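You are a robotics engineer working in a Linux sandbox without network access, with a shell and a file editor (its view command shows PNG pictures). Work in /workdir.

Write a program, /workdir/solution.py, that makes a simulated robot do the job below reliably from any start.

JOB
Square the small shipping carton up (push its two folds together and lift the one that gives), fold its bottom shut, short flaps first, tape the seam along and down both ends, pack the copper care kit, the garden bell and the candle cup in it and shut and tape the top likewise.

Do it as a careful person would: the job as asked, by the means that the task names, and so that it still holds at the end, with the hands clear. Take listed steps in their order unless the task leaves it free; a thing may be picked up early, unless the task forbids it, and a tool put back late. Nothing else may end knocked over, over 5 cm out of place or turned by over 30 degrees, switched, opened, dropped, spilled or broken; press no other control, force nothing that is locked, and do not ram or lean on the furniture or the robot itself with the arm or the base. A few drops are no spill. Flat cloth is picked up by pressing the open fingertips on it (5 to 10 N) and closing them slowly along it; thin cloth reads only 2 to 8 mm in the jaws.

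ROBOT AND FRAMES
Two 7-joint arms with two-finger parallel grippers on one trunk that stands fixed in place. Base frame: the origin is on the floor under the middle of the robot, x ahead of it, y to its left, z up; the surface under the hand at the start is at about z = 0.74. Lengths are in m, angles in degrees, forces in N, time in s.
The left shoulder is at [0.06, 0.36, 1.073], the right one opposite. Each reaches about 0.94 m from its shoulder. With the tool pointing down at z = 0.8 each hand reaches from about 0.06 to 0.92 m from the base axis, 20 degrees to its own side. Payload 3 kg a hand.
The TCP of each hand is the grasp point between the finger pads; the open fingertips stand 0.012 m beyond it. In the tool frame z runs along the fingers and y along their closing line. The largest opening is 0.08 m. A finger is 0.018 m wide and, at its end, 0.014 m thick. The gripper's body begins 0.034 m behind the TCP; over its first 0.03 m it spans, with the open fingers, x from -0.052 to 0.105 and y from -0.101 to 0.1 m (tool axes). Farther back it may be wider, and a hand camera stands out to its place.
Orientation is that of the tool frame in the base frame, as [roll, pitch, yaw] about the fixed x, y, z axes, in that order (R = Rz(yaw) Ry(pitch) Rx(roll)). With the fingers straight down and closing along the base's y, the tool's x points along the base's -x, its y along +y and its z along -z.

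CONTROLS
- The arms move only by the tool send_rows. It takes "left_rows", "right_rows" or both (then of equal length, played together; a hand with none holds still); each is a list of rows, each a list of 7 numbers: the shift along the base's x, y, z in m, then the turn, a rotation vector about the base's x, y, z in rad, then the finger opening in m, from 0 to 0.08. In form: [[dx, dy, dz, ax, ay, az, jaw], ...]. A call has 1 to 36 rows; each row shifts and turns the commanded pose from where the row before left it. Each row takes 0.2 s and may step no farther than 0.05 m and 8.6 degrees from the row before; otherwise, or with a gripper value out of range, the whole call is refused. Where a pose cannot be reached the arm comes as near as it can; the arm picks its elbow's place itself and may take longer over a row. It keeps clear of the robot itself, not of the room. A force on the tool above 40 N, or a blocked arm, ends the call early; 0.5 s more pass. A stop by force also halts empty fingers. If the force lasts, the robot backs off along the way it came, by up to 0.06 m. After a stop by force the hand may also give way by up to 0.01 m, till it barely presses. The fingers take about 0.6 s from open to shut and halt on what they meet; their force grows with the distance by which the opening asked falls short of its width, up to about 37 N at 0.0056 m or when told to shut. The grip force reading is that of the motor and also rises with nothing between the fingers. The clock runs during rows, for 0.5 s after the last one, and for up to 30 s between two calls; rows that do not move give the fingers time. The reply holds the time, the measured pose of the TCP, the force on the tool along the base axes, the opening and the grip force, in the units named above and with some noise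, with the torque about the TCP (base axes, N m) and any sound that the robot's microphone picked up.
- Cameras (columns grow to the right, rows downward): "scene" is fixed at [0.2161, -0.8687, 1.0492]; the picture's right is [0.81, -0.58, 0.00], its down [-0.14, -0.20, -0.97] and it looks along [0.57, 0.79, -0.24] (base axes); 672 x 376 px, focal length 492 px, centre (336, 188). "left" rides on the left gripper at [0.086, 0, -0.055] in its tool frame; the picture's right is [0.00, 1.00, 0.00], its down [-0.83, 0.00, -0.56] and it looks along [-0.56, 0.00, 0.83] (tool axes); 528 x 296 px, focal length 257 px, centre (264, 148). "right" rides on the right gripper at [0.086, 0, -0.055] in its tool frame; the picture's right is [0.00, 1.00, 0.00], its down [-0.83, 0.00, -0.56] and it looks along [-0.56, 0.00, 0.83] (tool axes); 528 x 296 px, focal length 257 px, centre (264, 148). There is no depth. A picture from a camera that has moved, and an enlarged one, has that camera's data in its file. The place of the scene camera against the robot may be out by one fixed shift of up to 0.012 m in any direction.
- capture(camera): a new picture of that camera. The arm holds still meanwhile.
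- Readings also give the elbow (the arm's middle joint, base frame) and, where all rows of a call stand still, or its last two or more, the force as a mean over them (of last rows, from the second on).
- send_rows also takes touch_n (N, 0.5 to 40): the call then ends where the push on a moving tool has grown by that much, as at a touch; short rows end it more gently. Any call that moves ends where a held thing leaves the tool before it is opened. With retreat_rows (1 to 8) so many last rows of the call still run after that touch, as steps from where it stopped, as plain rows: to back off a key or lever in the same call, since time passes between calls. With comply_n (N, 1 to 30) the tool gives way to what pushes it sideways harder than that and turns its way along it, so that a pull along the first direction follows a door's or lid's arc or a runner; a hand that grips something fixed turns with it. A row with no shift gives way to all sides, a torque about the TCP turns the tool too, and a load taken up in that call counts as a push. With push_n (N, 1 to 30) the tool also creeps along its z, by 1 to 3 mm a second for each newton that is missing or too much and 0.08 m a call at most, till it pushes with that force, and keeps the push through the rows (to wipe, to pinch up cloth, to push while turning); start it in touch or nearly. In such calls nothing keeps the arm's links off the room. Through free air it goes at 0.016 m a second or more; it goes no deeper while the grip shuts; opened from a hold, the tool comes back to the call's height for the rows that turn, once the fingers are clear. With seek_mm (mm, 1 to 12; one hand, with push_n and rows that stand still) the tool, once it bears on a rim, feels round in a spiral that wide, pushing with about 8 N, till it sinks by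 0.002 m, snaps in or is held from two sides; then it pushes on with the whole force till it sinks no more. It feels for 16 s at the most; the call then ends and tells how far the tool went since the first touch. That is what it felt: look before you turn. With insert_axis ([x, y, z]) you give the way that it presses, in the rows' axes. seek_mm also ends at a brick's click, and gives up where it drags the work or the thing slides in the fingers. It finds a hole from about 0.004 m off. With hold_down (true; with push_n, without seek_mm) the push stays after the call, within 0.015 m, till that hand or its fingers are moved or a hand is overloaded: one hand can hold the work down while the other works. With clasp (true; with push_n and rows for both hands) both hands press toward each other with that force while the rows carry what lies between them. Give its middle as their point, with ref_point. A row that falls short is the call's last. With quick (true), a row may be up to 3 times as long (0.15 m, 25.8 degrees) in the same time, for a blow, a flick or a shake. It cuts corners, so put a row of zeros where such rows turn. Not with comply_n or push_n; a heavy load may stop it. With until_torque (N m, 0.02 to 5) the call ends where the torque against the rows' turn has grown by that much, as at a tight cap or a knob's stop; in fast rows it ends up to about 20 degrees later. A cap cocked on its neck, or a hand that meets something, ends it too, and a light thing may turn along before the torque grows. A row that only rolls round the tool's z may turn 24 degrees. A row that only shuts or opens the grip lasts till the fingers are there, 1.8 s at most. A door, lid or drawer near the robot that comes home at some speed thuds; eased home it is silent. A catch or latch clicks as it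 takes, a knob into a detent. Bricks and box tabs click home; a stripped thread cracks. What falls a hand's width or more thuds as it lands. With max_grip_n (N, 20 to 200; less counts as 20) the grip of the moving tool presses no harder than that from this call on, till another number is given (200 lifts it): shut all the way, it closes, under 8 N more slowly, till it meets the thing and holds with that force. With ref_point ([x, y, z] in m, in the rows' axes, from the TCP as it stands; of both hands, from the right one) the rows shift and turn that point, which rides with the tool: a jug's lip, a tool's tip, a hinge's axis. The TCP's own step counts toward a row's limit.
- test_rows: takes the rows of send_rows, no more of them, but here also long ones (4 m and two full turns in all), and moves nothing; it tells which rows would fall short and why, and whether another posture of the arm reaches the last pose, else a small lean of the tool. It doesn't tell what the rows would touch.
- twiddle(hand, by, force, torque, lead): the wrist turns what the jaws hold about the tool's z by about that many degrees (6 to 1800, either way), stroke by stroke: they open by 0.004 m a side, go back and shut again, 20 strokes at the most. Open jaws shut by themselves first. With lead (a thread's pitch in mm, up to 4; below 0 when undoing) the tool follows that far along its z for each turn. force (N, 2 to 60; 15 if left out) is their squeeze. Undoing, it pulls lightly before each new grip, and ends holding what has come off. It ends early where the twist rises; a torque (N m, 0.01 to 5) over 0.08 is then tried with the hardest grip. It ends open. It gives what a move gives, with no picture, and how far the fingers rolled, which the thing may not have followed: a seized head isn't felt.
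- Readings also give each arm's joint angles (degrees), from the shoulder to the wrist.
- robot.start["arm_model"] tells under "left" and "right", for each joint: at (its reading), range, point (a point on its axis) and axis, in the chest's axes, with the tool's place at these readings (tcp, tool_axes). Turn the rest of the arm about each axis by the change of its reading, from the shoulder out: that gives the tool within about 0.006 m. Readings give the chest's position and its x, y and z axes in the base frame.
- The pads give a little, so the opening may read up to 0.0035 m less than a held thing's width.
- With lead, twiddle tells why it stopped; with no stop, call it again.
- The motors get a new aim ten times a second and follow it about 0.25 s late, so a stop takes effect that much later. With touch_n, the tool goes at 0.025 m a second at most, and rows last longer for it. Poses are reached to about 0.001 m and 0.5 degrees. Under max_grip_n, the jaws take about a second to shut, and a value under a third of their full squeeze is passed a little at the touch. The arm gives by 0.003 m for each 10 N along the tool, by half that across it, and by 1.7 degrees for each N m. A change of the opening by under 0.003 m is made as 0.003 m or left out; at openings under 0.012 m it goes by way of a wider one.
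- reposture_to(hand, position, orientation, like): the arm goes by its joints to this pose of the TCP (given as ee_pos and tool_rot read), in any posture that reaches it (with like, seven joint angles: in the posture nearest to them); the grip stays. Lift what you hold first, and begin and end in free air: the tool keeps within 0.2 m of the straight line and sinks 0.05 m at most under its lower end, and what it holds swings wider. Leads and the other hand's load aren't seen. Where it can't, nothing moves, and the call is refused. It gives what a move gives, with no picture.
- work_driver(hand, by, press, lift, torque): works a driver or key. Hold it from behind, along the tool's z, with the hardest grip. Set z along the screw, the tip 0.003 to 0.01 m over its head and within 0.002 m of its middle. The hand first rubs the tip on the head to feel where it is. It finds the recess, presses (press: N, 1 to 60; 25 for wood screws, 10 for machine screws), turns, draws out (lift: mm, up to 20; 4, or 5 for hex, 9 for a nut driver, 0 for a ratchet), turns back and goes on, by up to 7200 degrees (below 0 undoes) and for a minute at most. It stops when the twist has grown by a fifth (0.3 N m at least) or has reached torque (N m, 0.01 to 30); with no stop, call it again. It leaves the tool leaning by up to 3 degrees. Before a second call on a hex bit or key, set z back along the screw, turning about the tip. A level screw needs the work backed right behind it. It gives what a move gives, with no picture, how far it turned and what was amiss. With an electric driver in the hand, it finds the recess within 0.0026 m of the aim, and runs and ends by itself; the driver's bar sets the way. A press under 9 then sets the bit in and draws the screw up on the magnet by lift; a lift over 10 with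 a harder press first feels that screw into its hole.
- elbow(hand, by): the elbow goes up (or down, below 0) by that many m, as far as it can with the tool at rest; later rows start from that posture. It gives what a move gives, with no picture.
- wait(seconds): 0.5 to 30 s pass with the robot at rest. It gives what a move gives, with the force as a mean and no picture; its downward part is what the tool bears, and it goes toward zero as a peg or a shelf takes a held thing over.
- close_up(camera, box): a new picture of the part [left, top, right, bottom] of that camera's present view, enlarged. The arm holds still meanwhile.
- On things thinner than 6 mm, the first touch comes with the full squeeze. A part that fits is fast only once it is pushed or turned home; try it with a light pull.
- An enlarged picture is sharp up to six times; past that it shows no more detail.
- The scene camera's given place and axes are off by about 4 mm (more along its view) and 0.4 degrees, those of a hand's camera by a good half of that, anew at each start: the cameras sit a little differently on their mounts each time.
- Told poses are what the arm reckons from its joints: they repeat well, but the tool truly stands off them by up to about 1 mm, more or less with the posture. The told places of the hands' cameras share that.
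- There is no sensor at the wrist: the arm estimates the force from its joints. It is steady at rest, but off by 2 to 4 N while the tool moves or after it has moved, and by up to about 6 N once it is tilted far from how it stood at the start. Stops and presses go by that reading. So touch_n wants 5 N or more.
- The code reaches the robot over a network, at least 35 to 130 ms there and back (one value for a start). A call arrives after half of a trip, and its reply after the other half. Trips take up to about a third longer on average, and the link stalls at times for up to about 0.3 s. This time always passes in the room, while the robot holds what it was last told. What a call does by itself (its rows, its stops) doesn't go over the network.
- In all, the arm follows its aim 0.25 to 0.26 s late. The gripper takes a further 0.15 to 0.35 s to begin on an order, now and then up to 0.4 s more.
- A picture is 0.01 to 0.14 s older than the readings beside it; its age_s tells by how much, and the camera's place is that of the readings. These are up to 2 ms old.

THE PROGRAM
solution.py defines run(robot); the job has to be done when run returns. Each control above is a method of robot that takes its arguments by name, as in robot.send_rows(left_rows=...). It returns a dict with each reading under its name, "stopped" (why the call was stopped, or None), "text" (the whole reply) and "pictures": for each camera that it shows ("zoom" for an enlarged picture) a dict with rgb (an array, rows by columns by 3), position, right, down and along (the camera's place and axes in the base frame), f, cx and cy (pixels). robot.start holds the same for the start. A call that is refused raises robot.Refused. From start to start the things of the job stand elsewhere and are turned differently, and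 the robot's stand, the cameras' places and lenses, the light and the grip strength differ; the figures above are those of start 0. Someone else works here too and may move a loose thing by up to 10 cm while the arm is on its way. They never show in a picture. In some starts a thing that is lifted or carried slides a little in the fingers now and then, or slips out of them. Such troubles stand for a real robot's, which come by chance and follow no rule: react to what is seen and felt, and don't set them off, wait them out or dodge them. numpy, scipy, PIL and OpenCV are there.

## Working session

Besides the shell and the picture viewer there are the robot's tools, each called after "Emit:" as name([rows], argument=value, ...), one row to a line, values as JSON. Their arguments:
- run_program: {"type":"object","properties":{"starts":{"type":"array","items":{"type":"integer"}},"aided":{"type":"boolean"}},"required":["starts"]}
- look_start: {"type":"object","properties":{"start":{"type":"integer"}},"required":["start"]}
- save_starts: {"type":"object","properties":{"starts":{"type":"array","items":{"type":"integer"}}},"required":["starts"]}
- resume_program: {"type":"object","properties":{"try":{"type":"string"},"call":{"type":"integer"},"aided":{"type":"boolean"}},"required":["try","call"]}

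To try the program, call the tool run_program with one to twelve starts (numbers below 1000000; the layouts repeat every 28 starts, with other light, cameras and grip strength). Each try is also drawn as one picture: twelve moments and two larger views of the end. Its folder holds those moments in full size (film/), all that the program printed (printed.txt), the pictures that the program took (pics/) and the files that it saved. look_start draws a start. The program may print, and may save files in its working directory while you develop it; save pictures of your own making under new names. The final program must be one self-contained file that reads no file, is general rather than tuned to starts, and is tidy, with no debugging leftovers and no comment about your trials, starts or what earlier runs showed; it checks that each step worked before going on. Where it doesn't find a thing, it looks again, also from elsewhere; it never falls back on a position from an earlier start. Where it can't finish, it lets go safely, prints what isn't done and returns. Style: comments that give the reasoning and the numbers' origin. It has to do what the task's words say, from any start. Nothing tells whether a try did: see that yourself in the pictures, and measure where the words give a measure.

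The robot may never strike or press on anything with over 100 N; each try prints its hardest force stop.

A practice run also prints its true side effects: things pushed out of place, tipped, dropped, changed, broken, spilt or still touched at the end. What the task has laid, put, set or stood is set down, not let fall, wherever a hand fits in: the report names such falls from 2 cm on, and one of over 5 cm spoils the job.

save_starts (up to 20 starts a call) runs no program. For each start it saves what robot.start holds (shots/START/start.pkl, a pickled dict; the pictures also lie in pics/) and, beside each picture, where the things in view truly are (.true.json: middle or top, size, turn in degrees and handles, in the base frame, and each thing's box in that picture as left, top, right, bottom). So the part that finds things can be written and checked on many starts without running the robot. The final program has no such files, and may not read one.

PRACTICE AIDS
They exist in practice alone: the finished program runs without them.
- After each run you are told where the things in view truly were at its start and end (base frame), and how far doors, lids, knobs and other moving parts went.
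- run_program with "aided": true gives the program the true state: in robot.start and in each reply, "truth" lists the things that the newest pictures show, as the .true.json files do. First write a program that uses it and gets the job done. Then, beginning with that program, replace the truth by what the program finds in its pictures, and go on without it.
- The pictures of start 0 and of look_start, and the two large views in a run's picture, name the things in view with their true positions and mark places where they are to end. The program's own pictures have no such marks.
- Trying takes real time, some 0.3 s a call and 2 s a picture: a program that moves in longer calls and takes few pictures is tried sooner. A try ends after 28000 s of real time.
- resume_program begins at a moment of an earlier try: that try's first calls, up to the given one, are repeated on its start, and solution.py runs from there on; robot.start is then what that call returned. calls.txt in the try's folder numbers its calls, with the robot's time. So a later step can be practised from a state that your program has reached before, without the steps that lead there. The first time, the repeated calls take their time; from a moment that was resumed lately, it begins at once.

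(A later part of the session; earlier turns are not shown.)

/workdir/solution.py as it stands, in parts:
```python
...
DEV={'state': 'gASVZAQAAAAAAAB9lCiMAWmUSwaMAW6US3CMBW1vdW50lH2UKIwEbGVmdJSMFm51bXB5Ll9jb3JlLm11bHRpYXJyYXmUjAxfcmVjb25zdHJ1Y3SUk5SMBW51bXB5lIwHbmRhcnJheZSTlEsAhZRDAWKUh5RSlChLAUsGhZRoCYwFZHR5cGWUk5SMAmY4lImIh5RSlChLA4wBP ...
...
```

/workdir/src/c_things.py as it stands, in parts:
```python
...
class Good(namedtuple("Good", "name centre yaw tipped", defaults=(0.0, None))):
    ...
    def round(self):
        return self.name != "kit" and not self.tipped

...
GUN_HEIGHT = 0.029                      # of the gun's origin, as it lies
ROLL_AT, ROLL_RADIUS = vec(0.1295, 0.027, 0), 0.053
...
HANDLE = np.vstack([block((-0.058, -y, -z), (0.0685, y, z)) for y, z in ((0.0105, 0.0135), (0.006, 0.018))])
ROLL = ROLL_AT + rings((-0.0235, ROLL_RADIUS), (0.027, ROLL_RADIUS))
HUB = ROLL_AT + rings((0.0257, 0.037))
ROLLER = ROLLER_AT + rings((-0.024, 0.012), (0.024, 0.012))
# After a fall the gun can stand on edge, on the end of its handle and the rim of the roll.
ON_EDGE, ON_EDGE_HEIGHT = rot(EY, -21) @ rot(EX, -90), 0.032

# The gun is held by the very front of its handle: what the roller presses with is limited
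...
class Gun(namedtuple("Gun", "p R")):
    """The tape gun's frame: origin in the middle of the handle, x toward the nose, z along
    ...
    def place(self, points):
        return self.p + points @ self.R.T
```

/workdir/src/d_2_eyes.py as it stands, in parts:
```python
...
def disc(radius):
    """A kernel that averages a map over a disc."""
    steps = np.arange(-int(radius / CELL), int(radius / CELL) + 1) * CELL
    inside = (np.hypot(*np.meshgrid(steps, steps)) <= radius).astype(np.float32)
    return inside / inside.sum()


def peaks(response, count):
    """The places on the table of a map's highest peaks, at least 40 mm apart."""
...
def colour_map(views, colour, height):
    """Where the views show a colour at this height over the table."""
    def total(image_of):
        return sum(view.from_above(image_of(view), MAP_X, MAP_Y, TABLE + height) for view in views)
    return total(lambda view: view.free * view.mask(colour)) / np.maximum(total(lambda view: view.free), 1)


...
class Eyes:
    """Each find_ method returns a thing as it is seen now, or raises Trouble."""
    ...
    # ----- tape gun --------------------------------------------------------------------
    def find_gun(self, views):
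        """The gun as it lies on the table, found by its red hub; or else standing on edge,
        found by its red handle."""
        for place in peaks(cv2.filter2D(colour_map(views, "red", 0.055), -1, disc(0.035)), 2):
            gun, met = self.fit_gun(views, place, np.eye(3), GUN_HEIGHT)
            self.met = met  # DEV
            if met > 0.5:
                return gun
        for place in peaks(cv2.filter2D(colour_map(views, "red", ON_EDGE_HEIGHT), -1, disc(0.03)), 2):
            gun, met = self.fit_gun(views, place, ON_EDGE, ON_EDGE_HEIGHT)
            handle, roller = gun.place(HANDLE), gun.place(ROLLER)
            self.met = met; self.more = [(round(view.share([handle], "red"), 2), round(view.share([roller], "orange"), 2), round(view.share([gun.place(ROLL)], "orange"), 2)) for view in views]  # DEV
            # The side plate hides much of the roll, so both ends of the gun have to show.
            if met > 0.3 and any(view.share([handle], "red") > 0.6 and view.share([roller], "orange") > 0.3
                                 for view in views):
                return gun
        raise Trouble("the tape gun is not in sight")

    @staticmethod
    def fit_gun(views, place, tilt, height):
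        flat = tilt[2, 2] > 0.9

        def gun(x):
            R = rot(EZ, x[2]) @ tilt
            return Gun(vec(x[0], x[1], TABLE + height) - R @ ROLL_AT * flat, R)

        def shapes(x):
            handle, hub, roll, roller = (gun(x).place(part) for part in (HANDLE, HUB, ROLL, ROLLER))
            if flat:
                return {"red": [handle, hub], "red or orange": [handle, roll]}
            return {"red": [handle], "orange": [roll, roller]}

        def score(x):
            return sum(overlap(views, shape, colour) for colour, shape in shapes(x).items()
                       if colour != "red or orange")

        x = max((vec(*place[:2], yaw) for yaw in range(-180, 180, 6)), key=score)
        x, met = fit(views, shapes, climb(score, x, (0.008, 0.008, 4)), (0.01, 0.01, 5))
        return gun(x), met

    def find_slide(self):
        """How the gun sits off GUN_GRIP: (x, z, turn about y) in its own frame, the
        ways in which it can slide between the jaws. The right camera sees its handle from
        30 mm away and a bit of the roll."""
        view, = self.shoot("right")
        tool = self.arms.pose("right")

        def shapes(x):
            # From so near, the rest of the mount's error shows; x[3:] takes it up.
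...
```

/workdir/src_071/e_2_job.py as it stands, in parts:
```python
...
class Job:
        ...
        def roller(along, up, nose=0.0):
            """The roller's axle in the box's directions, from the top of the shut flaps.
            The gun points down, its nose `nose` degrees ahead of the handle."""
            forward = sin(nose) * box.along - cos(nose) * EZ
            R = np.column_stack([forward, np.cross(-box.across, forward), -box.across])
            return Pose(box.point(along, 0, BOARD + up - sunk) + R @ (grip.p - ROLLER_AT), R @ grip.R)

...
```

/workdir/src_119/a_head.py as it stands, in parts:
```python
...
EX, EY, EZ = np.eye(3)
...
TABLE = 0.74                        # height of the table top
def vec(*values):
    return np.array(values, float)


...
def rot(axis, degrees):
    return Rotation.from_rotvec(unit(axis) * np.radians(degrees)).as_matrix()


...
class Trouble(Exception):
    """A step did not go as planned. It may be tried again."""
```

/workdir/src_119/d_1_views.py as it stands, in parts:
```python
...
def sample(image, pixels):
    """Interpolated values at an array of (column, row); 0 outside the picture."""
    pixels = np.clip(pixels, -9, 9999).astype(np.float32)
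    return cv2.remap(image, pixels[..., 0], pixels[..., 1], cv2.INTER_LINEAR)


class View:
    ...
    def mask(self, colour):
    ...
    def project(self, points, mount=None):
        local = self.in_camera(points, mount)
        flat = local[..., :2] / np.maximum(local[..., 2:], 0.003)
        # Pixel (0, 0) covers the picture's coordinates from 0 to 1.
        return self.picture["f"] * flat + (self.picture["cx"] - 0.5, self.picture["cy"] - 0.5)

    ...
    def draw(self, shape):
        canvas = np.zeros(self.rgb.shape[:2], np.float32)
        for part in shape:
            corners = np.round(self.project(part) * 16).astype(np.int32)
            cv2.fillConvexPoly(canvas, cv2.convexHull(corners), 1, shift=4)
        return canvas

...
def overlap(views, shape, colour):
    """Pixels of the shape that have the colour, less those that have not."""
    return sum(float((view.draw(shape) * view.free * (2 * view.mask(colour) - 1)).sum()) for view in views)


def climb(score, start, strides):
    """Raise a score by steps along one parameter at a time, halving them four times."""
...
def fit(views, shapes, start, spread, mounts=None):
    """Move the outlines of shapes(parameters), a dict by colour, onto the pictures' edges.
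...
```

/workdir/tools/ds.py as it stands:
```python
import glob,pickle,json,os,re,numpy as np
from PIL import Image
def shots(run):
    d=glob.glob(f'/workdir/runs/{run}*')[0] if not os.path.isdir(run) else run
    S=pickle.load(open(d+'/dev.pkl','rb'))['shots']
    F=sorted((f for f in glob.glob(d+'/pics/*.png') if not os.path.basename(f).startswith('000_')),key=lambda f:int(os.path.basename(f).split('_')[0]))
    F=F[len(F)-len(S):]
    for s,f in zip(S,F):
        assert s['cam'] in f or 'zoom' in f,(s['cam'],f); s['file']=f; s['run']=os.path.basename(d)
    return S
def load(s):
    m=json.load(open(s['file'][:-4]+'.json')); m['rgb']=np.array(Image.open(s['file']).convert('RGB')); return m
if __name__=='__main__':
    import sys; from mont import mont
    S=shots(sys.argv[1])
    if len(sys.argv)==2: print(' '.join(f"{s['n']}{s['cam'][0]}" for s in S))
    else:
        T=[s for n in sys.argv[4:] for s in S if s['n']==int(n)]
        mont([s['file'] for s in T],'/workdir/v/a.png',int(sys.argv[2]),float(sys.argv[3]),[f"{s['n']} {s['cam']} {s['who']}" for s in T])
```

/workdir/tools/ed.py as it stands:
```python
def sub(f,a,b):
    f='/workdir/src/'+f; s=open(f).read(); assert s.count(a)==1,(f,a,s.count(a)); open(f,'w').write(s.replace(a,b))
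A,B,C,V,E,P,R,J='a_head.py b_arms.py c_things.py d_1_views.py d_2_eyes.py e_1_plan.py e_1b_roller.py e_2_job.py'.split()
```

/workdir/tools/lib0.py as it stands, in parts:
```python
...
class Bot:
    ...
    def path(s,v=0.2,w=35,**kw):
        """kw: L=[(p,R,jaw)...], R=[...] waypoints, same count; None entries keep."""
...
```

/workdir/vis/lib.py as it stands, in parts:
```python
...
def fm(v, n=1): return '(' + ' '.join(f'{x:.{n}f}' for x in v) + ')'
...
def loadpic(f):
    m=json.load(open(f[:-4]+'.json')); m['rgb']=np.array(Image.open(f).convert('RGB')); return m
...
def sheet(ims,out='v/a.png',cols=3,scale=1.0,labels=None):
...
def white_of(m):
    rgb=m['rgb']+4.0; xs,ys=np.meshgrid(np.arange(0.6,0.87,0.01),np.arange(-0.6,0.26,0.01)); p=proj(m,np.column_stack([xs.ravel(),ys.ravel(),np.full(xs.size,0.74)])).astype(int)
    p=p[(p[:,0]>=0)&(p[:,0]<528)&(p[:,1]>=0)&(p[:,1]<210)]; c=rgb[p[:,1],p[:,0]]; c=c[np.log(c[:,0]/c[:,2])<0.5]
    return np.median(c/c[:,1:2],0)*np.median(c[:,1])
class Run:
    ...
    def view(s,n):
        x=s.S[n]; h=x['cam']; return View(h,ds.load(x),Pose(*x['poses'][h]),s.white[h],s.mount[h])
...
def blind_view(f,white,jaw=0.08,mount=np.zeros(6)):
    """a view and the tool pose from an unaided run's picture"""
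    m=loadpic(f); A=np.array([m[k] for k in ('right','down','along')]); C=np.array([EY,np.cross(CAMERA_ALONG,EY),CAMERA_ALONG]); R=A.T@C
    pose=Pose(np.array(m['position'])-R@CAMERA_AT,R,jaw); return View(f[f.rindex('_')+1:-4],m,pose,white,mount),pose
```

Emit:
resume_program(try="114_start160", call=112, aided=true)

```text
start 160: the program ran to its end; ended at 274 s after 35 calls; force stops 1, the hardest at 47 N; side effects: ship gun is still touched; picture: runs/125_start160/film.png
truly, at the start (base frame, m): small shipping carton middle [0.69, -0.075, 0.742], turned -90.0 degrees; copper care kit middle [0.715, 0.345, 0.756], turned 86.0 degrees; small shipping carton inside top [0.64, -0.075, 0.818], turned -90.0 degrees; garden bell middle [0.826, 0.197, 0.765], turned -48.0 degrees; candle cup middle [0.55, 0.226, 0.759], turned -122.0 degrees; small shipping carton back bottom flap middle [0.596, -0.225, 0.751], turned to 0.0 degrees (shut 90.0, open 0.0); small shipping carton right bottom flap middle [0.6, -0.26, 0.744], turned to -0.0 degrees (shut 90.0, open 0.0); small shipping carton front bottom flap middle [0.596, -0.075, 0.742], turned to 0.0 degrees (shut 90.0, open 0.0); small shipping carton left bottom flap middle [0.6, -0.04, 0.748], turned to 0.0 degrees (shut 90.0, open 0.0); small shipping carton back wall middle [0.69, -0.225, 0.751], turned to 178.0 degrees (shut 90.0, open 0.0); small shipping carton right wall middle [0.69, -0.26, 0.744], turned to 2.0 degrees (shut 90.0, open 0.0); small shipping carton left wall middle [0.69, -0.04, 0.748], turned to 2.0 degrees (shut 90.0, open 0.0); small shipping carton back top flap middle [0.784, -0.225, 0.751], turned to 0.0 degrees (shut 90.0, open 0.0); small shipping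 carton right top flap middle [0.78, -0.26, 0.744], turned to -0.0 degrees (shut 90.0, open 0.0); small shipping carton front top flap middle [0.784, -0.075, 0.742], turned to 0.0 degrees (shut 90.0, open 0.0); small shipping carton left top flap middle [0.78, -0.04, 0.748], turned to 0.0 degrees (shut 90.0, open 0.0)
truly, at the end (base frame, m): small shipping carton middle [0.684, -0.024, 0.871], turned -179.0 degrees; copper care kit middle [0.715, 0.345, 0.756], turned 86.0 degrees; garden bell middle [0.778, 0.229, 0.765], turned -47.0 degrees; candle cup middle [0.55, 0.226, 0.759], turned -122.0 degrees; red tape gun middle [0.755, -0.541, 0.795], turned 98.0 degrees; small shipping carton back wall middle [0.679, -0.177, 0.871], turned to 92.6 degrees (shut 90.0, open 0.0); small shipping carton back top flap middle [0.679, -0.177, 0.778], turned to 0.3 degrees (shut 90.0, open 0.0); small shipping carton front bottom flap middle [0.684, -0.054, 0.95], turned to 52.9 degrees (shut 90.0, open 0.0); packing tape roll middle [1.06, -0.51, 0.764], turned -90.0 degrees; small shipping carton back bottom flap middle [0.679, -0.147, 0.95], turned to 52.7 degrees (shut 90.0, open 0.0); small shipping carton right bottom flap middle [0.608, -0.103, 0.919], turned to 95.8 degrees (shut 90.0, open 0.0); small shipping carton left bottom flap middle [0.755, -0.098, 0.921], turned to 93.0 degrees (shut 90.0, open 0.0); small shipping carton right wall middle [0.57, -0.102, 0.871], turned to 87.4 degrees (shut 90.0, open 0.0); small shipping carton right top flap middle [0.57, -0.102, 0.782], turned to -0.0 degrees (shut 90.0, open 0.0); carton leaflet middle [1.029, -0.15, 0.873], turned -90.0 degrees; packing tape roll middle [1.11, -0.64, 0.764], turned -90.0 degrees
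truly, parts that move: small shipping carton back bottom flap turns from 90 (shut) to 0 (open) degrees: 0 at the start, 0 to 52.7 on the way, 52.7 at the end; small shipping carton right bottom flap turns from 90 (shut) to 0 (open) degrees: -0 at the start, -0 to 95.8 on the way, 95.8 at the end; small shipping carton front bottom flap turns from 90 (shut) to 0 (open) degrees: 0 at the start, 0 to 52.9 on the way, 52.9 at the end; small shipping carton left bottom flap turns from 90 (shut) to 0 (open) degrees: 0 at the start, 0 to 93 on the way, 93 at the end; small shipping carton back wall turns from 90 (shut) to 0 (open) degrees: 178 at the start, 92.6 to 178 on the way, 92.6 at the end; small shipping carton right wall turns from 90 (shut) to 0 (open) degrees: 2 at the start, 2 to 87.4 on the way, 87.4 at the end; small shipping carton left wall turns from 90 (shut) to 0 (open) degrees: 2 at the start, 2 to 2 on the way, 2 at the end; small shipping carton back top flap turns from 90 (shut) to 0 (open) degrees: 0 at the start, 0 to 0.3 on the way, 0.3 at the end
{'centre': [0.724, -0.506, 0.769], 'yaw': 10.0, 'tilt': 0, 'handles': [[0.635, -0.539, 0.769]]}
True
{'centre': [0.735, -0.46, 0.827], 'yaw': 97.0, 'tilt': 90, 'handles': [[0.741, -0.508, 0.908]]}
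FAILED 6 tape call 147 Trouble('stopped in row 10 (right hand): the force on the tool passed its limit at 47 N (the readings are from after the stop); the commanded pose is
```

```bash
cd /workdir && cat runs/125*/log.txt | cut -c1-200 | grep -v "^[0-9]* \[[0-9]*\]  R" | tail -40
```

```text
122 [224] close_on_gun:1969<flip_gun:1960 R p(0.683 -0.529 0.813) F(1 -0 1) g50.0 q(-49 43 28 121 -27 -6 -194) 
123 [226] close_on_gun:1970<flip_gun:1960 R p(0.684 -0.532 0.775) F(-2 0 7) g50.0 q(-46 48 24 118 -28 -9 -194) 
124 [228] close_on_gun:1972<flip_gun:1960 R p(0.684 -0.531 0.775) F(-1 1 6) g22.0 q(-45 48 24 118 -28 -8 -194) 
125 [229] flip_gun:1961 R p(0.685 -0.530 0.797) F(-0 2 -2) g22.0 q(-48 45 26 119 -29 -7 -193) 
126 [237] flip_gun:1962 R p(0.723 -0.527 0.950) F(-1 -1 -1) g22.0 q(-41 37 14 106 96 73 -144) 
127 [238] flip_gun:1962 R p(0.722 -0.529 0.923) F(-1 -1 -1) g22.0 q(-45 47 16 102 99 85 -150) 
128 [239] set_down:1520<flip_gun:1963 R p(0.722 -0.528 0.924) F(-1 -1 -0) g22.0 q(-45 47 16 102 100 85 -151) 
129 [241] set_down:1521<flip_gun:1963 R p(0.722 -0.527 0.913) F(-1 -0 -2) g22.0 q(-45 48 16 101 100 85 -151) stopped in row 1 (right hand): the force on the tool changed by as much as was asked; the c
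130 [242] set_down:1522<flip_gun:1963 R p(0.722 -0.528 0.913) F(-2 1 4) g79.6 q(-45 48 16 101 99 85 -151) 
131 [247] flip_gun:1964 R p(0.622 -0.628 1.018) F(-2 -0 3) g79.6 q(-56 32 11 111 93 96 -142) 
133 [251] rest:1352 R p(0.535 -0.272 1.202) F(-1 0 -0) g79.6 q(-46 -26 46 118 23 79 -57) 
134 [253] take_resting_posture:1360<rest:1354 R p(0.536 -0.272 1.201) F(0 -0 0) g79.6 q(2 -16 6 118 5 75 -43) 
144 [267] close_on_gun:1969<flip_gun:1960 R p(0.736 -0.459 0.952) F(-0 -2 2) g49.6 q(-11 39 -7 80 35 79 53) 
145 [269] close_on_gun:1970<flip_gun:1960 R p(0.735 -0.458 0.912) F(-0 0 1) g49.6 q(-11 42 -6 82 36 75 52) 
146 [271] close_on_gun:1972<flip_gun:1960 R p(0.735 -0.459 0.912) F(-0 -0 1) g0.0 q(-11 42 -6 82 36 75 52) 
147 [274] flip_gun:1961 R p(0.741 -0.456 0.835) F(-1 -0 6) g7.2 q(-11 48 -5 82 37 67 47) stopped in row 10 (right hand): the force on the tool passed its limit at 47 N (the readings are from after the
Traceback (most recent call last):
  File "solution.py", line 2227, in run
    spy.n = DEV.get('n', spy.n); i = -1; experiment(job, spy)
                                         ~~~~~~~~~~^^^^^^^^^^
  File "solution.py", line 2248, in experiment
    print(job.flip_gun(gun)); spy.capture(camera='scene')
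          ~~~~~~~~~~~~^^^^^
  File "solution.py", line 1961, in flip_gun
    arms.move(right=over[0], speed=0.06)
    ~~~~~~~~~^^^^^^^^^^^^^^^^^^^^^^^^^^^
  File "solution.py", line 191, in move
    raise Trouble(reason)
<run_path>.Trouble: stopped in row 10 (right hand): the force on the tool passed its limit at 47 N (the readings are from after the stop); the commanded pose is now the measured one
```

```bash
cd /workdir && ls runs/125*/pics | grep png | tr '\n' ' '; python3 - <<'EOF'
exec(open('vis/lib.py').read())
fs=sorted(glob.glob('runs/125_start160/pics/*.png'))[-5:]
sheet([loadpic(f)['rgb'] for f in fs],cols=3,scale=0.8)
EOF
```

```text
138_right.png 140_right.png 142_right.png 144_right.png 146_right.png 160_scene.png 164_right.png 166_right.png 168_right.png 171_right.png 
```

View /workdir/v/a.png

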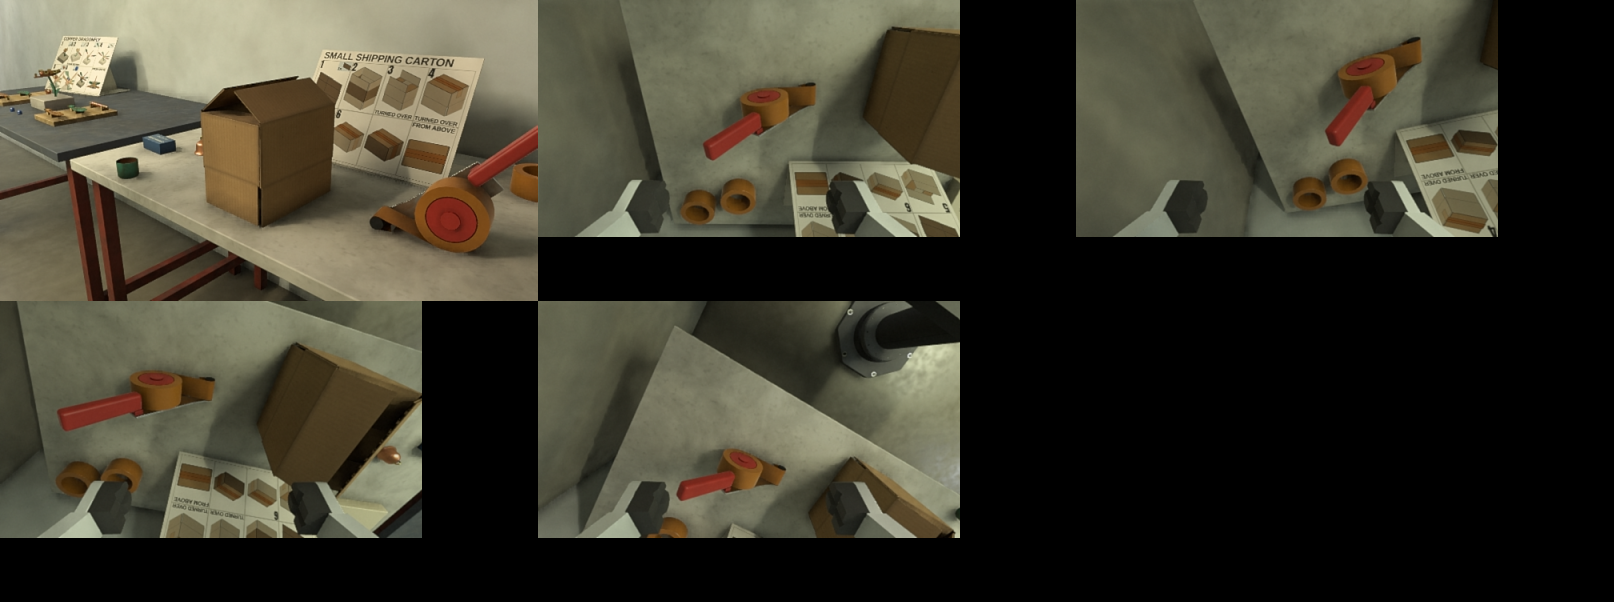

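```bash
cd /workdir && cat > vis/q_plate.py <<'EOF'
exec(open('vis/lib.py').read())
fs=sorted(glob.glob('runs/120_start194/pics/*_right.png')); white=white_of(loadpic(fs[0]))
R=rot(EZ,-87)@rot(EX,180); g=Gun(vec(0.878,-0.355,0.767)-R@vec(0.0934,0.017,0),R)
ims=[]
for n in (610,612):
    v,p=blind_view(f'runs/120_start194/pics/{n}_right.png',white)
    xs=np.arange(-0.07,0.27,0.0005); ys=np.arange(-0.07,0.1,0.0005)
    P=g.place(np.stack(np.meshgrid(xs,ys,-0.028),-1)[:,:,0]); im=np.clip(sample(v.picture['rgb'].astype(np.float32),v.project(P))*1.4,0,255).astype(np.uint8)
    for x in np.arange(-0.05,0.27,0.05): cv2.line(im,(int((x+0.07)/0.0005),0),(int((x+0.07)/0.0005),340),(0,255,255),1); cv2.putText(im,f'{x:.2f}',(int((x+0.07)/0.0005),12),0,0.4,(255,255,0))
    for y in (-0.05,0,0.05): cv2.line(im,(0,int((y+0.07)/0.0005)),(680,int((y+0.07)/0.0005)),(0,255,255),1); cv2.putText(im,f'{y:.2f}',(0,int((y+0.07)/0.0005)),0,0.4,(255,255,0))
    ims.append(im)
sheet(ims,cols=2)
EOF
python3 vis/q_plate.py; ls runs | grep -E "^(079|080|081|083|084|112|113|115|116|117)" | tr '\n' ' '
```

```text
079_start26 080_start26 081_start26 083_start22 084_start22 112_start152 113_start153 115_start167 116_start167 117_start167 
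```

View /workdir/v/a.png

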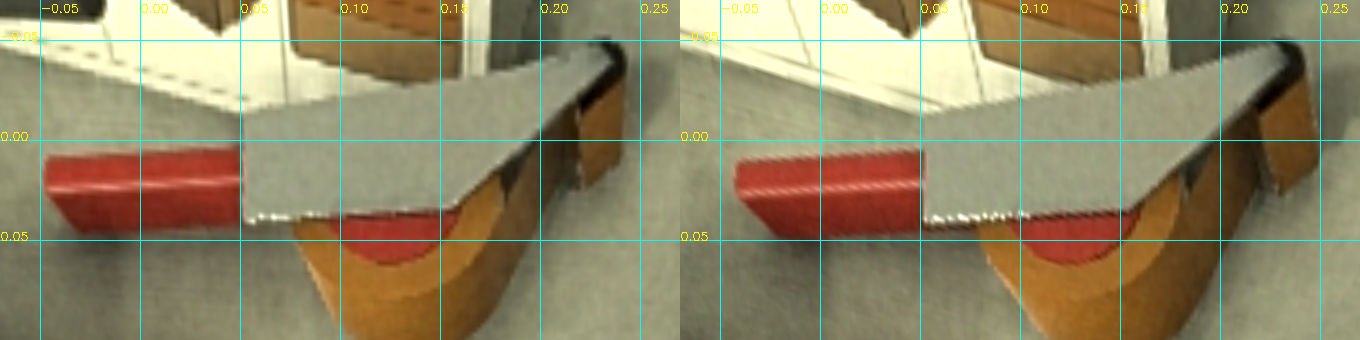

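```bash
cd /workdir && cat > /tmp/e6.py <<'EOF'
exec(open('/workdir/tools/ed.py').read())
sub(C,'''# After a fall the gun can stand on edge, on the end of its handle and the rim of the roll.
ON_EDGE, ON_EDGE_HEIGHT = rot(EY, -21) @ rot(EX, -90), 0.032
''','''PLATE = np.array([(0.056, -0.015, -0.028), (0.054, 0.039, -0.028), (0.16, 0.037, -0.028),
                  (0.245, -0.036, -0.028)])
# After a fall the gun can lie on its hub, or stand on edge: on the rim of the roll and on
# either the handle's end or the roller. With each tilt, the height of its origin:
FALLEN = [(rot(EX, 180), 0.027), (rot(EY, -21) @ rot(EX, -90), 0.032), (rot(EY, 49) @ rot(EX, -90), 0.168)]
''')
s=open('/workdir/src/'+E).read()
a=s.index('    def find_gun(self, views):'); b=s.index('    def find_slide(self):')
s=s[:a]+'''    def find_gun(self, views):
        """The gun as it lies on its side plate, found by its red hub; or else as it may have
        come to rest after a fall, found by its red handle."""
        for place in peaks(cv2.filter2D(colour_map(views, "red", 0.055), -1, disc(0.035)), 2):
            gun, met = self.fit_gun(views, place)
            self.met = met  # DEV
            if met > 0.5:
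                return gun
        fallen = [self.fit_fallen_gun(*views, place + height * EZ, tilt) for tilt, height in FALLEN
                  for place in peaks(cv2.filter2D(colour_map(views, "red", height), -1, disc(0.02)), 2)]
        self.more = [(round(a), round(b, 2)) for a, b, _ in fallen]  # DEV
        _, share, gun = max(fallen, key=lambda entry: entry[0], default=(0, 0, None))
        self.met = share  # DEV
        if share < 0.6:
            raise Trouble("the tape gun is not in sight")
        return gun

    @staticmethod
    def fit_gun(views, place):
        def gun(x):
            return Gun(vec(x[0], x[1], TABLE + GUN_HEIGHT) - rot(EZ, x[2]) @ ROLL_AT, rot(EZ, x[2]))

        def shapes(x):
            handle, hub, roll = (gun(x).place(part) for part in (HANDLE, HUB, ROLL))
            return {"red": [handle, hub], "red or orange": [handle, roll]}

        def score(x):
            return overlap(views, shapes(x)["red"], "red")

        x = max((vec(*place[:2], yaw) for yaw in range(-180, 180, 6)), key=score)
        x, met = fit(views, shapes, climb(score, x, (0.008, 0.008, 4)), (0.01, 0.01, 5))
        return gun(x), met

    @staticmethod
    def fit_fallen_gun(view, place, tilt):
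        """Returns a score, how much of the red or the orange parts (the lesser) is seen in
        its colour, and the gun. From its own side, the plate hides half of the roll."""
        def gun(x):
            return Gun(vec(x[0], x[1], place[2]), rot(EZ, x[2]) @ tilt)

        def areas(x):
            p, R = gun(x)
            side = np.sign((view.position - p) @ R[:, 2])
            red, orange, plate = (view.draw([gun(x).place(part) for part in parts]) for parts in
                                  ([HANDLE, HUB * (1, 1, side)], [ROLL, ROLLER], [PLATE] if side < 0 else []))
            return {"red": red * (1 - plate), "orange": orange * (1 - red) * (1 - plate)}.items()

        def score(x):
            return sum((area * view.free * (2 * view.mask(colour) - 1)).sum() for colour, area in areas(x))

        x = max((vec(*place[:2], yaw) for yaw in range(-180, 180, 10)), key=score)
        x = climb(score, x, (0.016, 0.016, 8))
        share = min((area * view.mask(colour)).sum() / max(area.sum(), 1) for colour, area in areas(x))
        return score(x), share, gun(x)

'''+s[b:]
open('/workdir/src/'+E,'w').write(s)
EOF
python3 /tmp/e6.py; cat > vis/q_gun.py <<'EOF'
exec(open('vis/lib.py').read())
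E=Eyes(None,None); ims=[];lab=[]
def white_for(run):
    start=run.split('_')[1]
    for d in [f'runs/{run}']+sorted(glob.glob(f'runs/*_{start}')):
        fs=sorted(glob.glob(d+'/pics/00*_right.png'))
        if len(fs)>1: return white_of(loadpic(fs[1]))
    return white_of(loadpic(sorted(glob.glob(f'runs/{run}/pics/*_right.png'))[0]))
for arg in sys.argv[1:]:
    run,ns=arg.split(':'); run=os.path.basename(glob.glob(f'runs/{run}*')[0]); white=white_for(run)
    fs=sorted(glob.glob(f'runs/{run}/pics/*_right.png'))
    for f in (fs[int(ns):] if ns[0]=='-' else [f'runs/{run}/pics/{n}_right.png' for n in ns.split(',')]):
        v,p=blind_view(f,white); t=time.time(); E.more=None
        try:
            g=E.find_gun([v]); print(run,f[-13:-10],fm(g.p,3),round(g.yaw),fm(g.R[2],2),E.more,round(time.time()-t,1))
            im=v.picture['rgb'].copy()
            for part in (HANDLE,ROLL,ROLLER,PLATE): cv2.polylines(im,[cv2.convexHull(v.project(g.place(part)).astype(np.int32))],True,(0,255,255),1)
            ims.append(im)
        except Trouble as e: print(run,f[-13:-10],e,E.more); ims.append(v.picture['rgb'])
        lab.append(run[:3]+' '+f[-13:-10])
sheet(ims,cols=4,labels=lab,scale=0.7)
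EOF
python3 vis/q_gun.py 120_start194:610,612,614,616 125:164,166,168,171 118_start179:-4 113:-4
```

```text
120_start194 610 (0.885 -0.257 0.767) -83 (0.00 0.00 -1.00) [(1071, np.float32(0.66)), (1071, np.float32(0.66)), (74, np.float32(0.0)), (73, np.float32(0.0)), (-832, np.float32(0.0)), (-818, np.float32(0.0))] 0.4
120_start194 612 (0.886 -0.258 0.767) -84 (0.00 0.00 -1.00) [(1576, np.float32(0.72)), (1576, np.float32(0.72)), (-58, np.float32(0.0)), (-190, np.float32(0.44)), (-1168, np.float32(0.0)), (-260, np.float32(0.39))] 0.4
120_start194 614 (0.886 -0.257 0.767) -84 (0.00 0.00 -1.00) [(1091, np.float32(0.62)), (1088, np.float32(0.63)), (-325, np.float32(0.17)), (-242, np.float32(0.39)), (-779, np.float32(0.0)), (-766, np.float32(0.0))] 0.4
120_start194 616 the tape gun is not in sight [(429, np.float32(0.0)), (429, np.float32(0.0)), (399, np.float32(0.0)), (399, np.float32(0.0)), (-621, np.float32(0.0)), (-262, np.float32(0.41))]
125_start160 164 (0.741 -0.508 0.908) 96 (-0.75 -0.66 0.00) [(663, np.float32(0.52)), (635, np.float32(0.51)), (1791, np.float32(0.64)), (1791, np.float32(0.64)), (3123, np.float32(0.73)), (3123, np.float32(0.73))] 0.4
125_start160 166 (0.742 -0.508 0.908) 96 (-0.75 -0.66 0.00) [(-137, np.float32(0.05)), (424, np.float32(0.42)), (425, np.float32(0.25)), (1208, np.float32(0.52)), (3869, np.float32(0.75)), (3887, np.float32(0.76))] 0.4
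125_start160 168 (0.741 -0.508 0.908) 96 (-0.75 -0.66 0.00) [(912, np.float32(0.58)), (904, np.float32(0.59)), (2459, np.float32(0.74)), (2454, np.float32(0.73)), (4297, np.float32(0.76)), (4297, np.float32(0.76))] 0.4
125_start160 171 (0.741 -0.508 0.908) 95 (-0.75 -0.66 0.00) [(867, np.float32(0.0)), (867, np.float32(0.0)), (1138, np.float32(0.0)), (1138, np.float32(0.0)), (2182, np.float32(0.61)), (2184, np.float32(0.61))] 0.4
118_start179 388 the tape gun is not in sight [(137, np.float32(0.0)), (80, np.float32(0.0)), (-73, np.float32(0.0)), (-79, np.float32(0.0)), (-392, np.float32(0.39)), (0, np.float32(0.0))]
118_start179 390 (0.946 -0.152 0.772) -160 (0.36 -0.93 0.00) [(130, np.float32(0.0)), (1220, np.float32(0.59)), (135, np.float32(0.0)), (1407, np.float32(0.67)), (770, np.float32(0.47)), (455, np.float32(0.35))] 0.4
118_start179 392 the tape gun is not in sight [(205, np.float32(0.51)), (0, np.float32(0.0)), (323, np.float32(0.51)), (23, np.float32(0.0)), (-52, np.float32(0.26)), (-421, np.float32(0.43))]
118_start179 394 the tape gun is not in sight [(313, np.float32(0.0)), (251, np.float32(0.0)), (182, np.float32(0.0)), (182, np.float32(0.0)), (-532, np.float32(0.24))]
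113_start153 410 the tape gun is not in sight [(289, np.float32(0.0)), (289, np.float32(0.0)), (224, np.float32(0.0)), (560, np.float32(0.53)), (-360, np.float32(0.25)), (-922, np.float32(0.26))]
113_start153 412 the tape gun is not in sight [(295, np.float32(0.0)), (295, np.float32(0.0)), (203, np.float32(0.0)), (584, np.float32(0.54)), (-326, np.float32(0.31)), (-802, np.float32(0.26))]
113_start153 414 the tape gun is not in sight [(166, np.float32(0.5)), (166, np.float32(0.5)), (63, np.float32(0.48)), (348, np.float32(0.44)), (-1323, np.float32(0.01)), (-1550, np.float32(0.26))]
113_start153 416 (0.858 -0.200 0.772) -156 (0.36 -0.93 0.00) [(-739, np.float32(0.0)), (-360, np.float32(0.32)), (1166, np.float32(0.7)), (1166, np.float32(0.7)), (-49, np.float32(0.46)), (-694, np.float32(0.24))] 0.4
```

View /workdir/v/a.png

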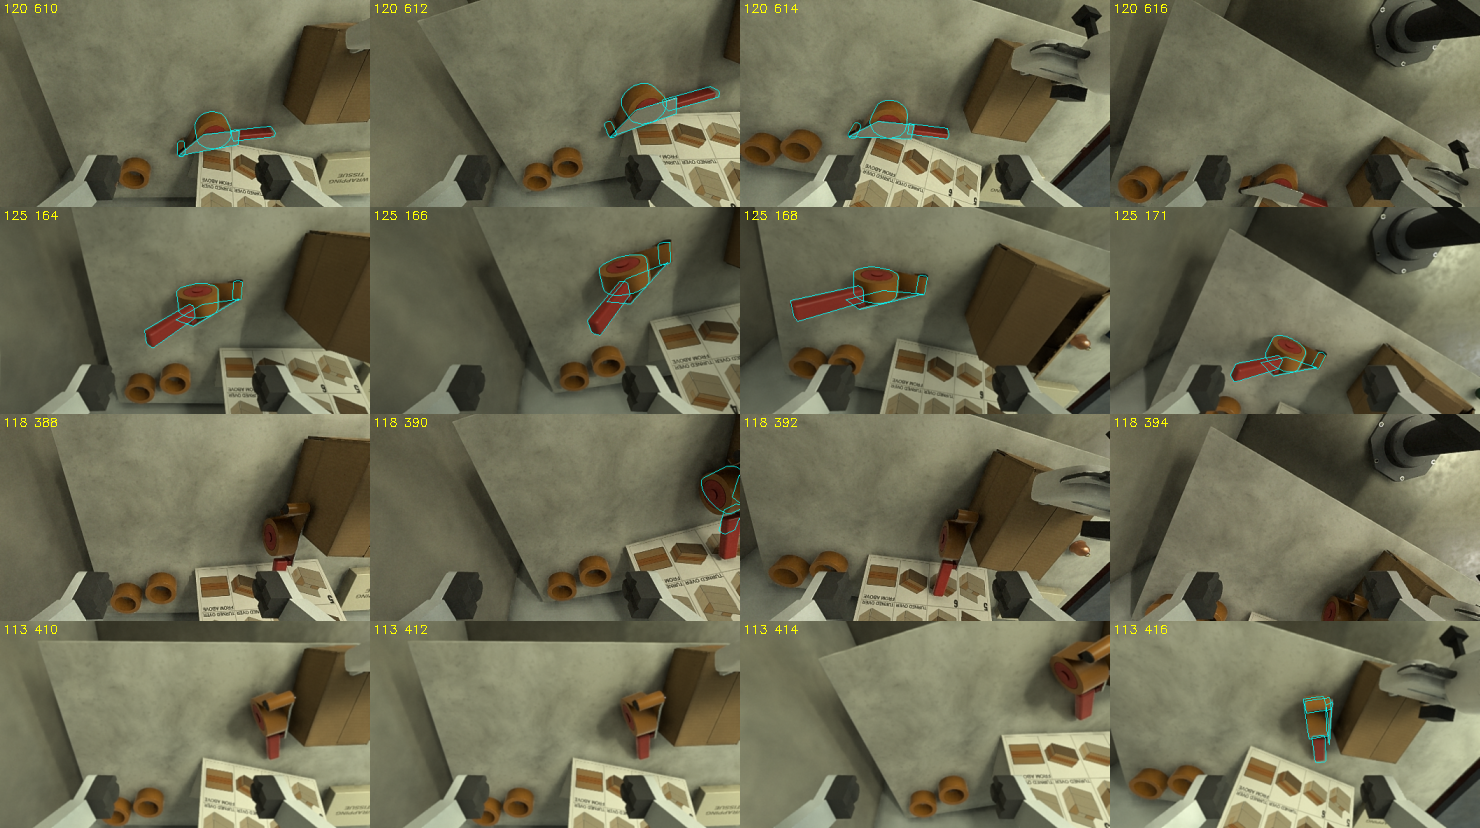

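```bash
cd /workdir && wc -l src/*.py && diff -rq src src_119; cat src/c_things.py
```

```text
    81 src/a_head.py
   170 src/b_arms.py
   156 src/c_things.py
   196 src/d_1_views.py
   358 src/d_2_eyes.py
   140 src/dev.py
   175 src/e_1_plan.py
   129 src/e_1b_roller.py
   848 src/e_2_job.py
  2253 total
Files src/c_things.py and src_119/c_things.py differ
Files src/d_2_eyes.py and src_119/d_2_eyes.py differ
Files src/e_1_plan.py and src_119/e_1_plan.py differ
Files src/e_1b_roller.py and src_119/e_1b_roller.py differ
Files src/e_2_job.py and src_119/e_2_job.py differ


# ---------------------------------------------------------------------------------------
# The things of the job (sizes measured on them)
# ---------------------------------------------------------------------------------------
BOARD = 0.0036           # thickness of the corrugated board
HALF_LONG = 0.1118       # middle of the box to the middle of a short wall
HALF_SHORT = 0.0768      # middle of the box to the middle of a long wall
WALL = 0.111             # height of the walls
FLAP = 0.075             # hinge to free edge
FLAT_SHEAR = -88.0       # the flat carton is a tube that is sheared this far


def block(low, high):
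    """The corners of a block whose edges run along the axes."""
    return np.array([(x, y, z) for x in (low[0], high[0]) for y in (low[1], high[1])
                     for z in (low[2], high[2])], float)


def rings(*profile):
    """Points of a body of revolution about z, from (height, radius) pairs."""
    around = np.arange(0, 360, 10)
    return np.vstack([np.column_stack([r * cos(around), r * sin(around), np.full(len(around), z)])
                      for z, r in profile])


class Box(namedtuple("Box", "stance centre yaw shear flaps", defaults=(0.0, (0.0,) * 4))):
    """The carton. `stance` is "lying" (on a long wall), "inverted" (on its top flaps) or
    "upright". `centre` is the point of the table under its middle, `yaw` the direction
    of the long walls and `shear` how far the short walls lean that way. On the flat
    carton, yaw thus points from the raised fold, which gives, to the other one.
    `flaps` holds how far the upper flaps are bent inward: the short ones at +along and
    -along, then the long ones at +across and -across."""

    @property
    def is_flat(self):
        return self.shear < -80

    @property
    def along(self):
        return heading(self.yaw)

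    @property
    def across(self):
        return heading(self.yaw + 90)

    @property
    def hinge(self):
        """Height over the table of the upper long flaps' hinges."""
        return FLAP + WALL + 0.0005 if self.stance == "inverted" else WALL + 0.002

    def point(self, along, across, up):
        """A point in the box's own directions; `up` counts from the long flaps' hinges."""
        return self.centre + along * self.along + across * self.across + (self.hinge + up) * EZ

    def shape(self):
        """Convex parts: the four upper flaps, the walls as one, and straight lower flaps."""
        long, short = HALF_LONG - BOARD / 2, HALF_SHORT - BOARD / 2     # inside
        if self.stance == "lying":
            wide, axis = EZ, -self.across
            middle = self.centre + (BOARD + short * cos(self.shear)) * EZ
        else:
            wide, axis, middle = self.across, EZ, self.point(0, 0, -WALL / 2)
        slanted = wide * cos(self.shear) + self.along * sin(self.shear)
        square = self.along * cos(self.shear) - wide * sin(self.shear)
        # Of each wall: the middle of its inside, its direction, its outward normal and
        # its half length. The short flaps are hinged one board lower than the long ones.
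        sides = [(middle + s * long * self.along, slanted, s * square, short, BOARD) for s in (1, -1)]
        sides += [(middle + s * short * slanted, self.along, s * wide, long, 0.0) for s in (1, -1)]
        upper, walls, lower = [], [], []
        for (inside, direction, out, half, lowered), angle in zip(sides, self.flaps):
            centre = inside + out * BOARD / 2
            panel = block((-half, -BOARD / 2, -WALL / 2), (half, BOARD / 2, WALL / 2))
            flap = block((0.002 - half, -BOARD / 2, 0), (half - 0.002, BOARD / 2, FLAP))
            bent = [direction, out * cos(angle) + axis * sin(angle), axis * cos(angle) - out * sin(angle)]
            hinge = (WALL / 2 + 0.001 - lowered) * axis
            walls.append(centre + panel @ [direction, out, axis])
            upper.append(centre + hinge + flap @ bent)
            lower.append(centre - hinge + flap @ [direction, out, -axis])
        return upper + [np.vstack(walls)] + ([] if self.stance == "upright" else lower)


SIZE = {"kit": (0.092, 0.050, 0.032), "bell": (0.053, 0.053, 0.051), "cup": (0.049, 0.049, 0.038)}
GOOD_SHAPE = {
    "kit": [block((-0.045, -0.0247, 0), (0.045, 0.0247, 0.033))],
    "bell": [rings((0, 0.0263), (0.002, 0.0263), (0.011, 0.021)),
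             rings((0.011, 0.021), (0.025, 0.0197), (0.032, 0.0135), (0.038, 0.003))],
    "cup": [rings((0, 0.0215), (0.003, 0.0233), (0.038, 0.0235))]}
# After a fall the kit can lie on a long side or stand on end, the cup lie on its wall, and
# the bell on rim and shoulder.
TIPPING = {"kit": {"side": rot(EX, 90), "end": rot(EY, 90)},
           "bell": {"side": rot(EY, 102)}, "cup": {"side": rot(EY, 90)}}


class Good(namedtuple("Good", "name centre yaw tipped", defaults=(0.0, None))):
    """A thing to be packed; `centre` is the point of the table under its middle, and `yaw`
    the direction of the kit's long side or of a tipped round one's axis."""

    @property
    def tilt(self):
        return TIPPING[self.name].get(self.tipped, np.eye(3))

    @property
    def size(self):
        return np.abs(self.tilt.round() @ SIZE[self.name])

    @property
    def round(self):
        return self.name != "kit" and not self.tipped

    def shape(self):
        R = rot(EZ, self.yaw) @ self.tilt
        parts = [(part - SIZE[self.name][2] / 2 * EZ) @ R.T for part in GOOD_SHAPE[self.name]]
        lowest = min(part[:, 2].min() for part in parts)
        return [self.centre + part - lowest * EZ for part in parts]


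GUN_HEIGHT = 0.029                      # of the gun's origin, as it lies
ROLL_AT, ROLL_RADIUS = vec(0.1295, 0.027, 0), 0.053
ROLLER_AT = vec(0.2368, -0.0324, 0)     # the pressure roller
HANDLE = np.vstack([block((-0.058, -y, -z), (0.0685, y, z)) for y, z in ((0.0105, 0.0135), (0.006, 0.018))])
ROLL = ROLL_AT + rings((-0.0235, ROLL_RADIUS), (0.027, ROLL_RADIUS))
HUB = ROLL_AT + rings((0.0257, 0.037))
ROLLER = ROLLER_AT + rings((-0.024, 0.012), (0.024, 0.012))
PLATE = np.array([(0.056, -0.015, -0.028), (0.054, 0.039, -0.028), (0.16, 0.037, -0.028),
                  (0.245, -0.036, -0.028)])
# After a fall the gun can lie on its hub, or stand on edge: on the rim of the roll and on
# either the handle's end or the roller. With each tilt, the height of its origin:
FALLEN = [(rot(EX, 180), 0.027), (rot(EY, -21) @ rot(EX, -90), 0.032), (rot(EY, 49) @ rot(EX, -90), 0.168)]

# The gun is held by the very front of its handle: what the roller presses with is limited
# by the leverage that prises the jaws open. The camera is over the handle's rear, which
# keeps the last joint in its range from one end wall to the other. In the gun's frame:
GUN_GRIP = Pose(vec(0.062, 0, 0), leaning(180, -10))


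def slid_grip(slide):
    """GUN_GRIP after the gun has slid in the jaws by (x, z, turn about y)."""
    back = rot(EY, -slide[2])
    return Pose(GUN_GRIP.p - back @ vec(slide[0], 0, slide[1]), back @ GUN_GRIP.R)


class Gun(namedtuple("Gun", "p R")):
    """The tape gun's frame: origin in the middle of the handle, x toward the nose, z along
    the axis of the roll (up as it lies on the table)."""

    @property
    def yaw(self):
        return azimuth(self.R[:, 0])

    @property
    def lies_flat(self):
        return self.R[2, 2] > 0.9

    def place(self, points):
        return self.p + points @ self.R.T
```

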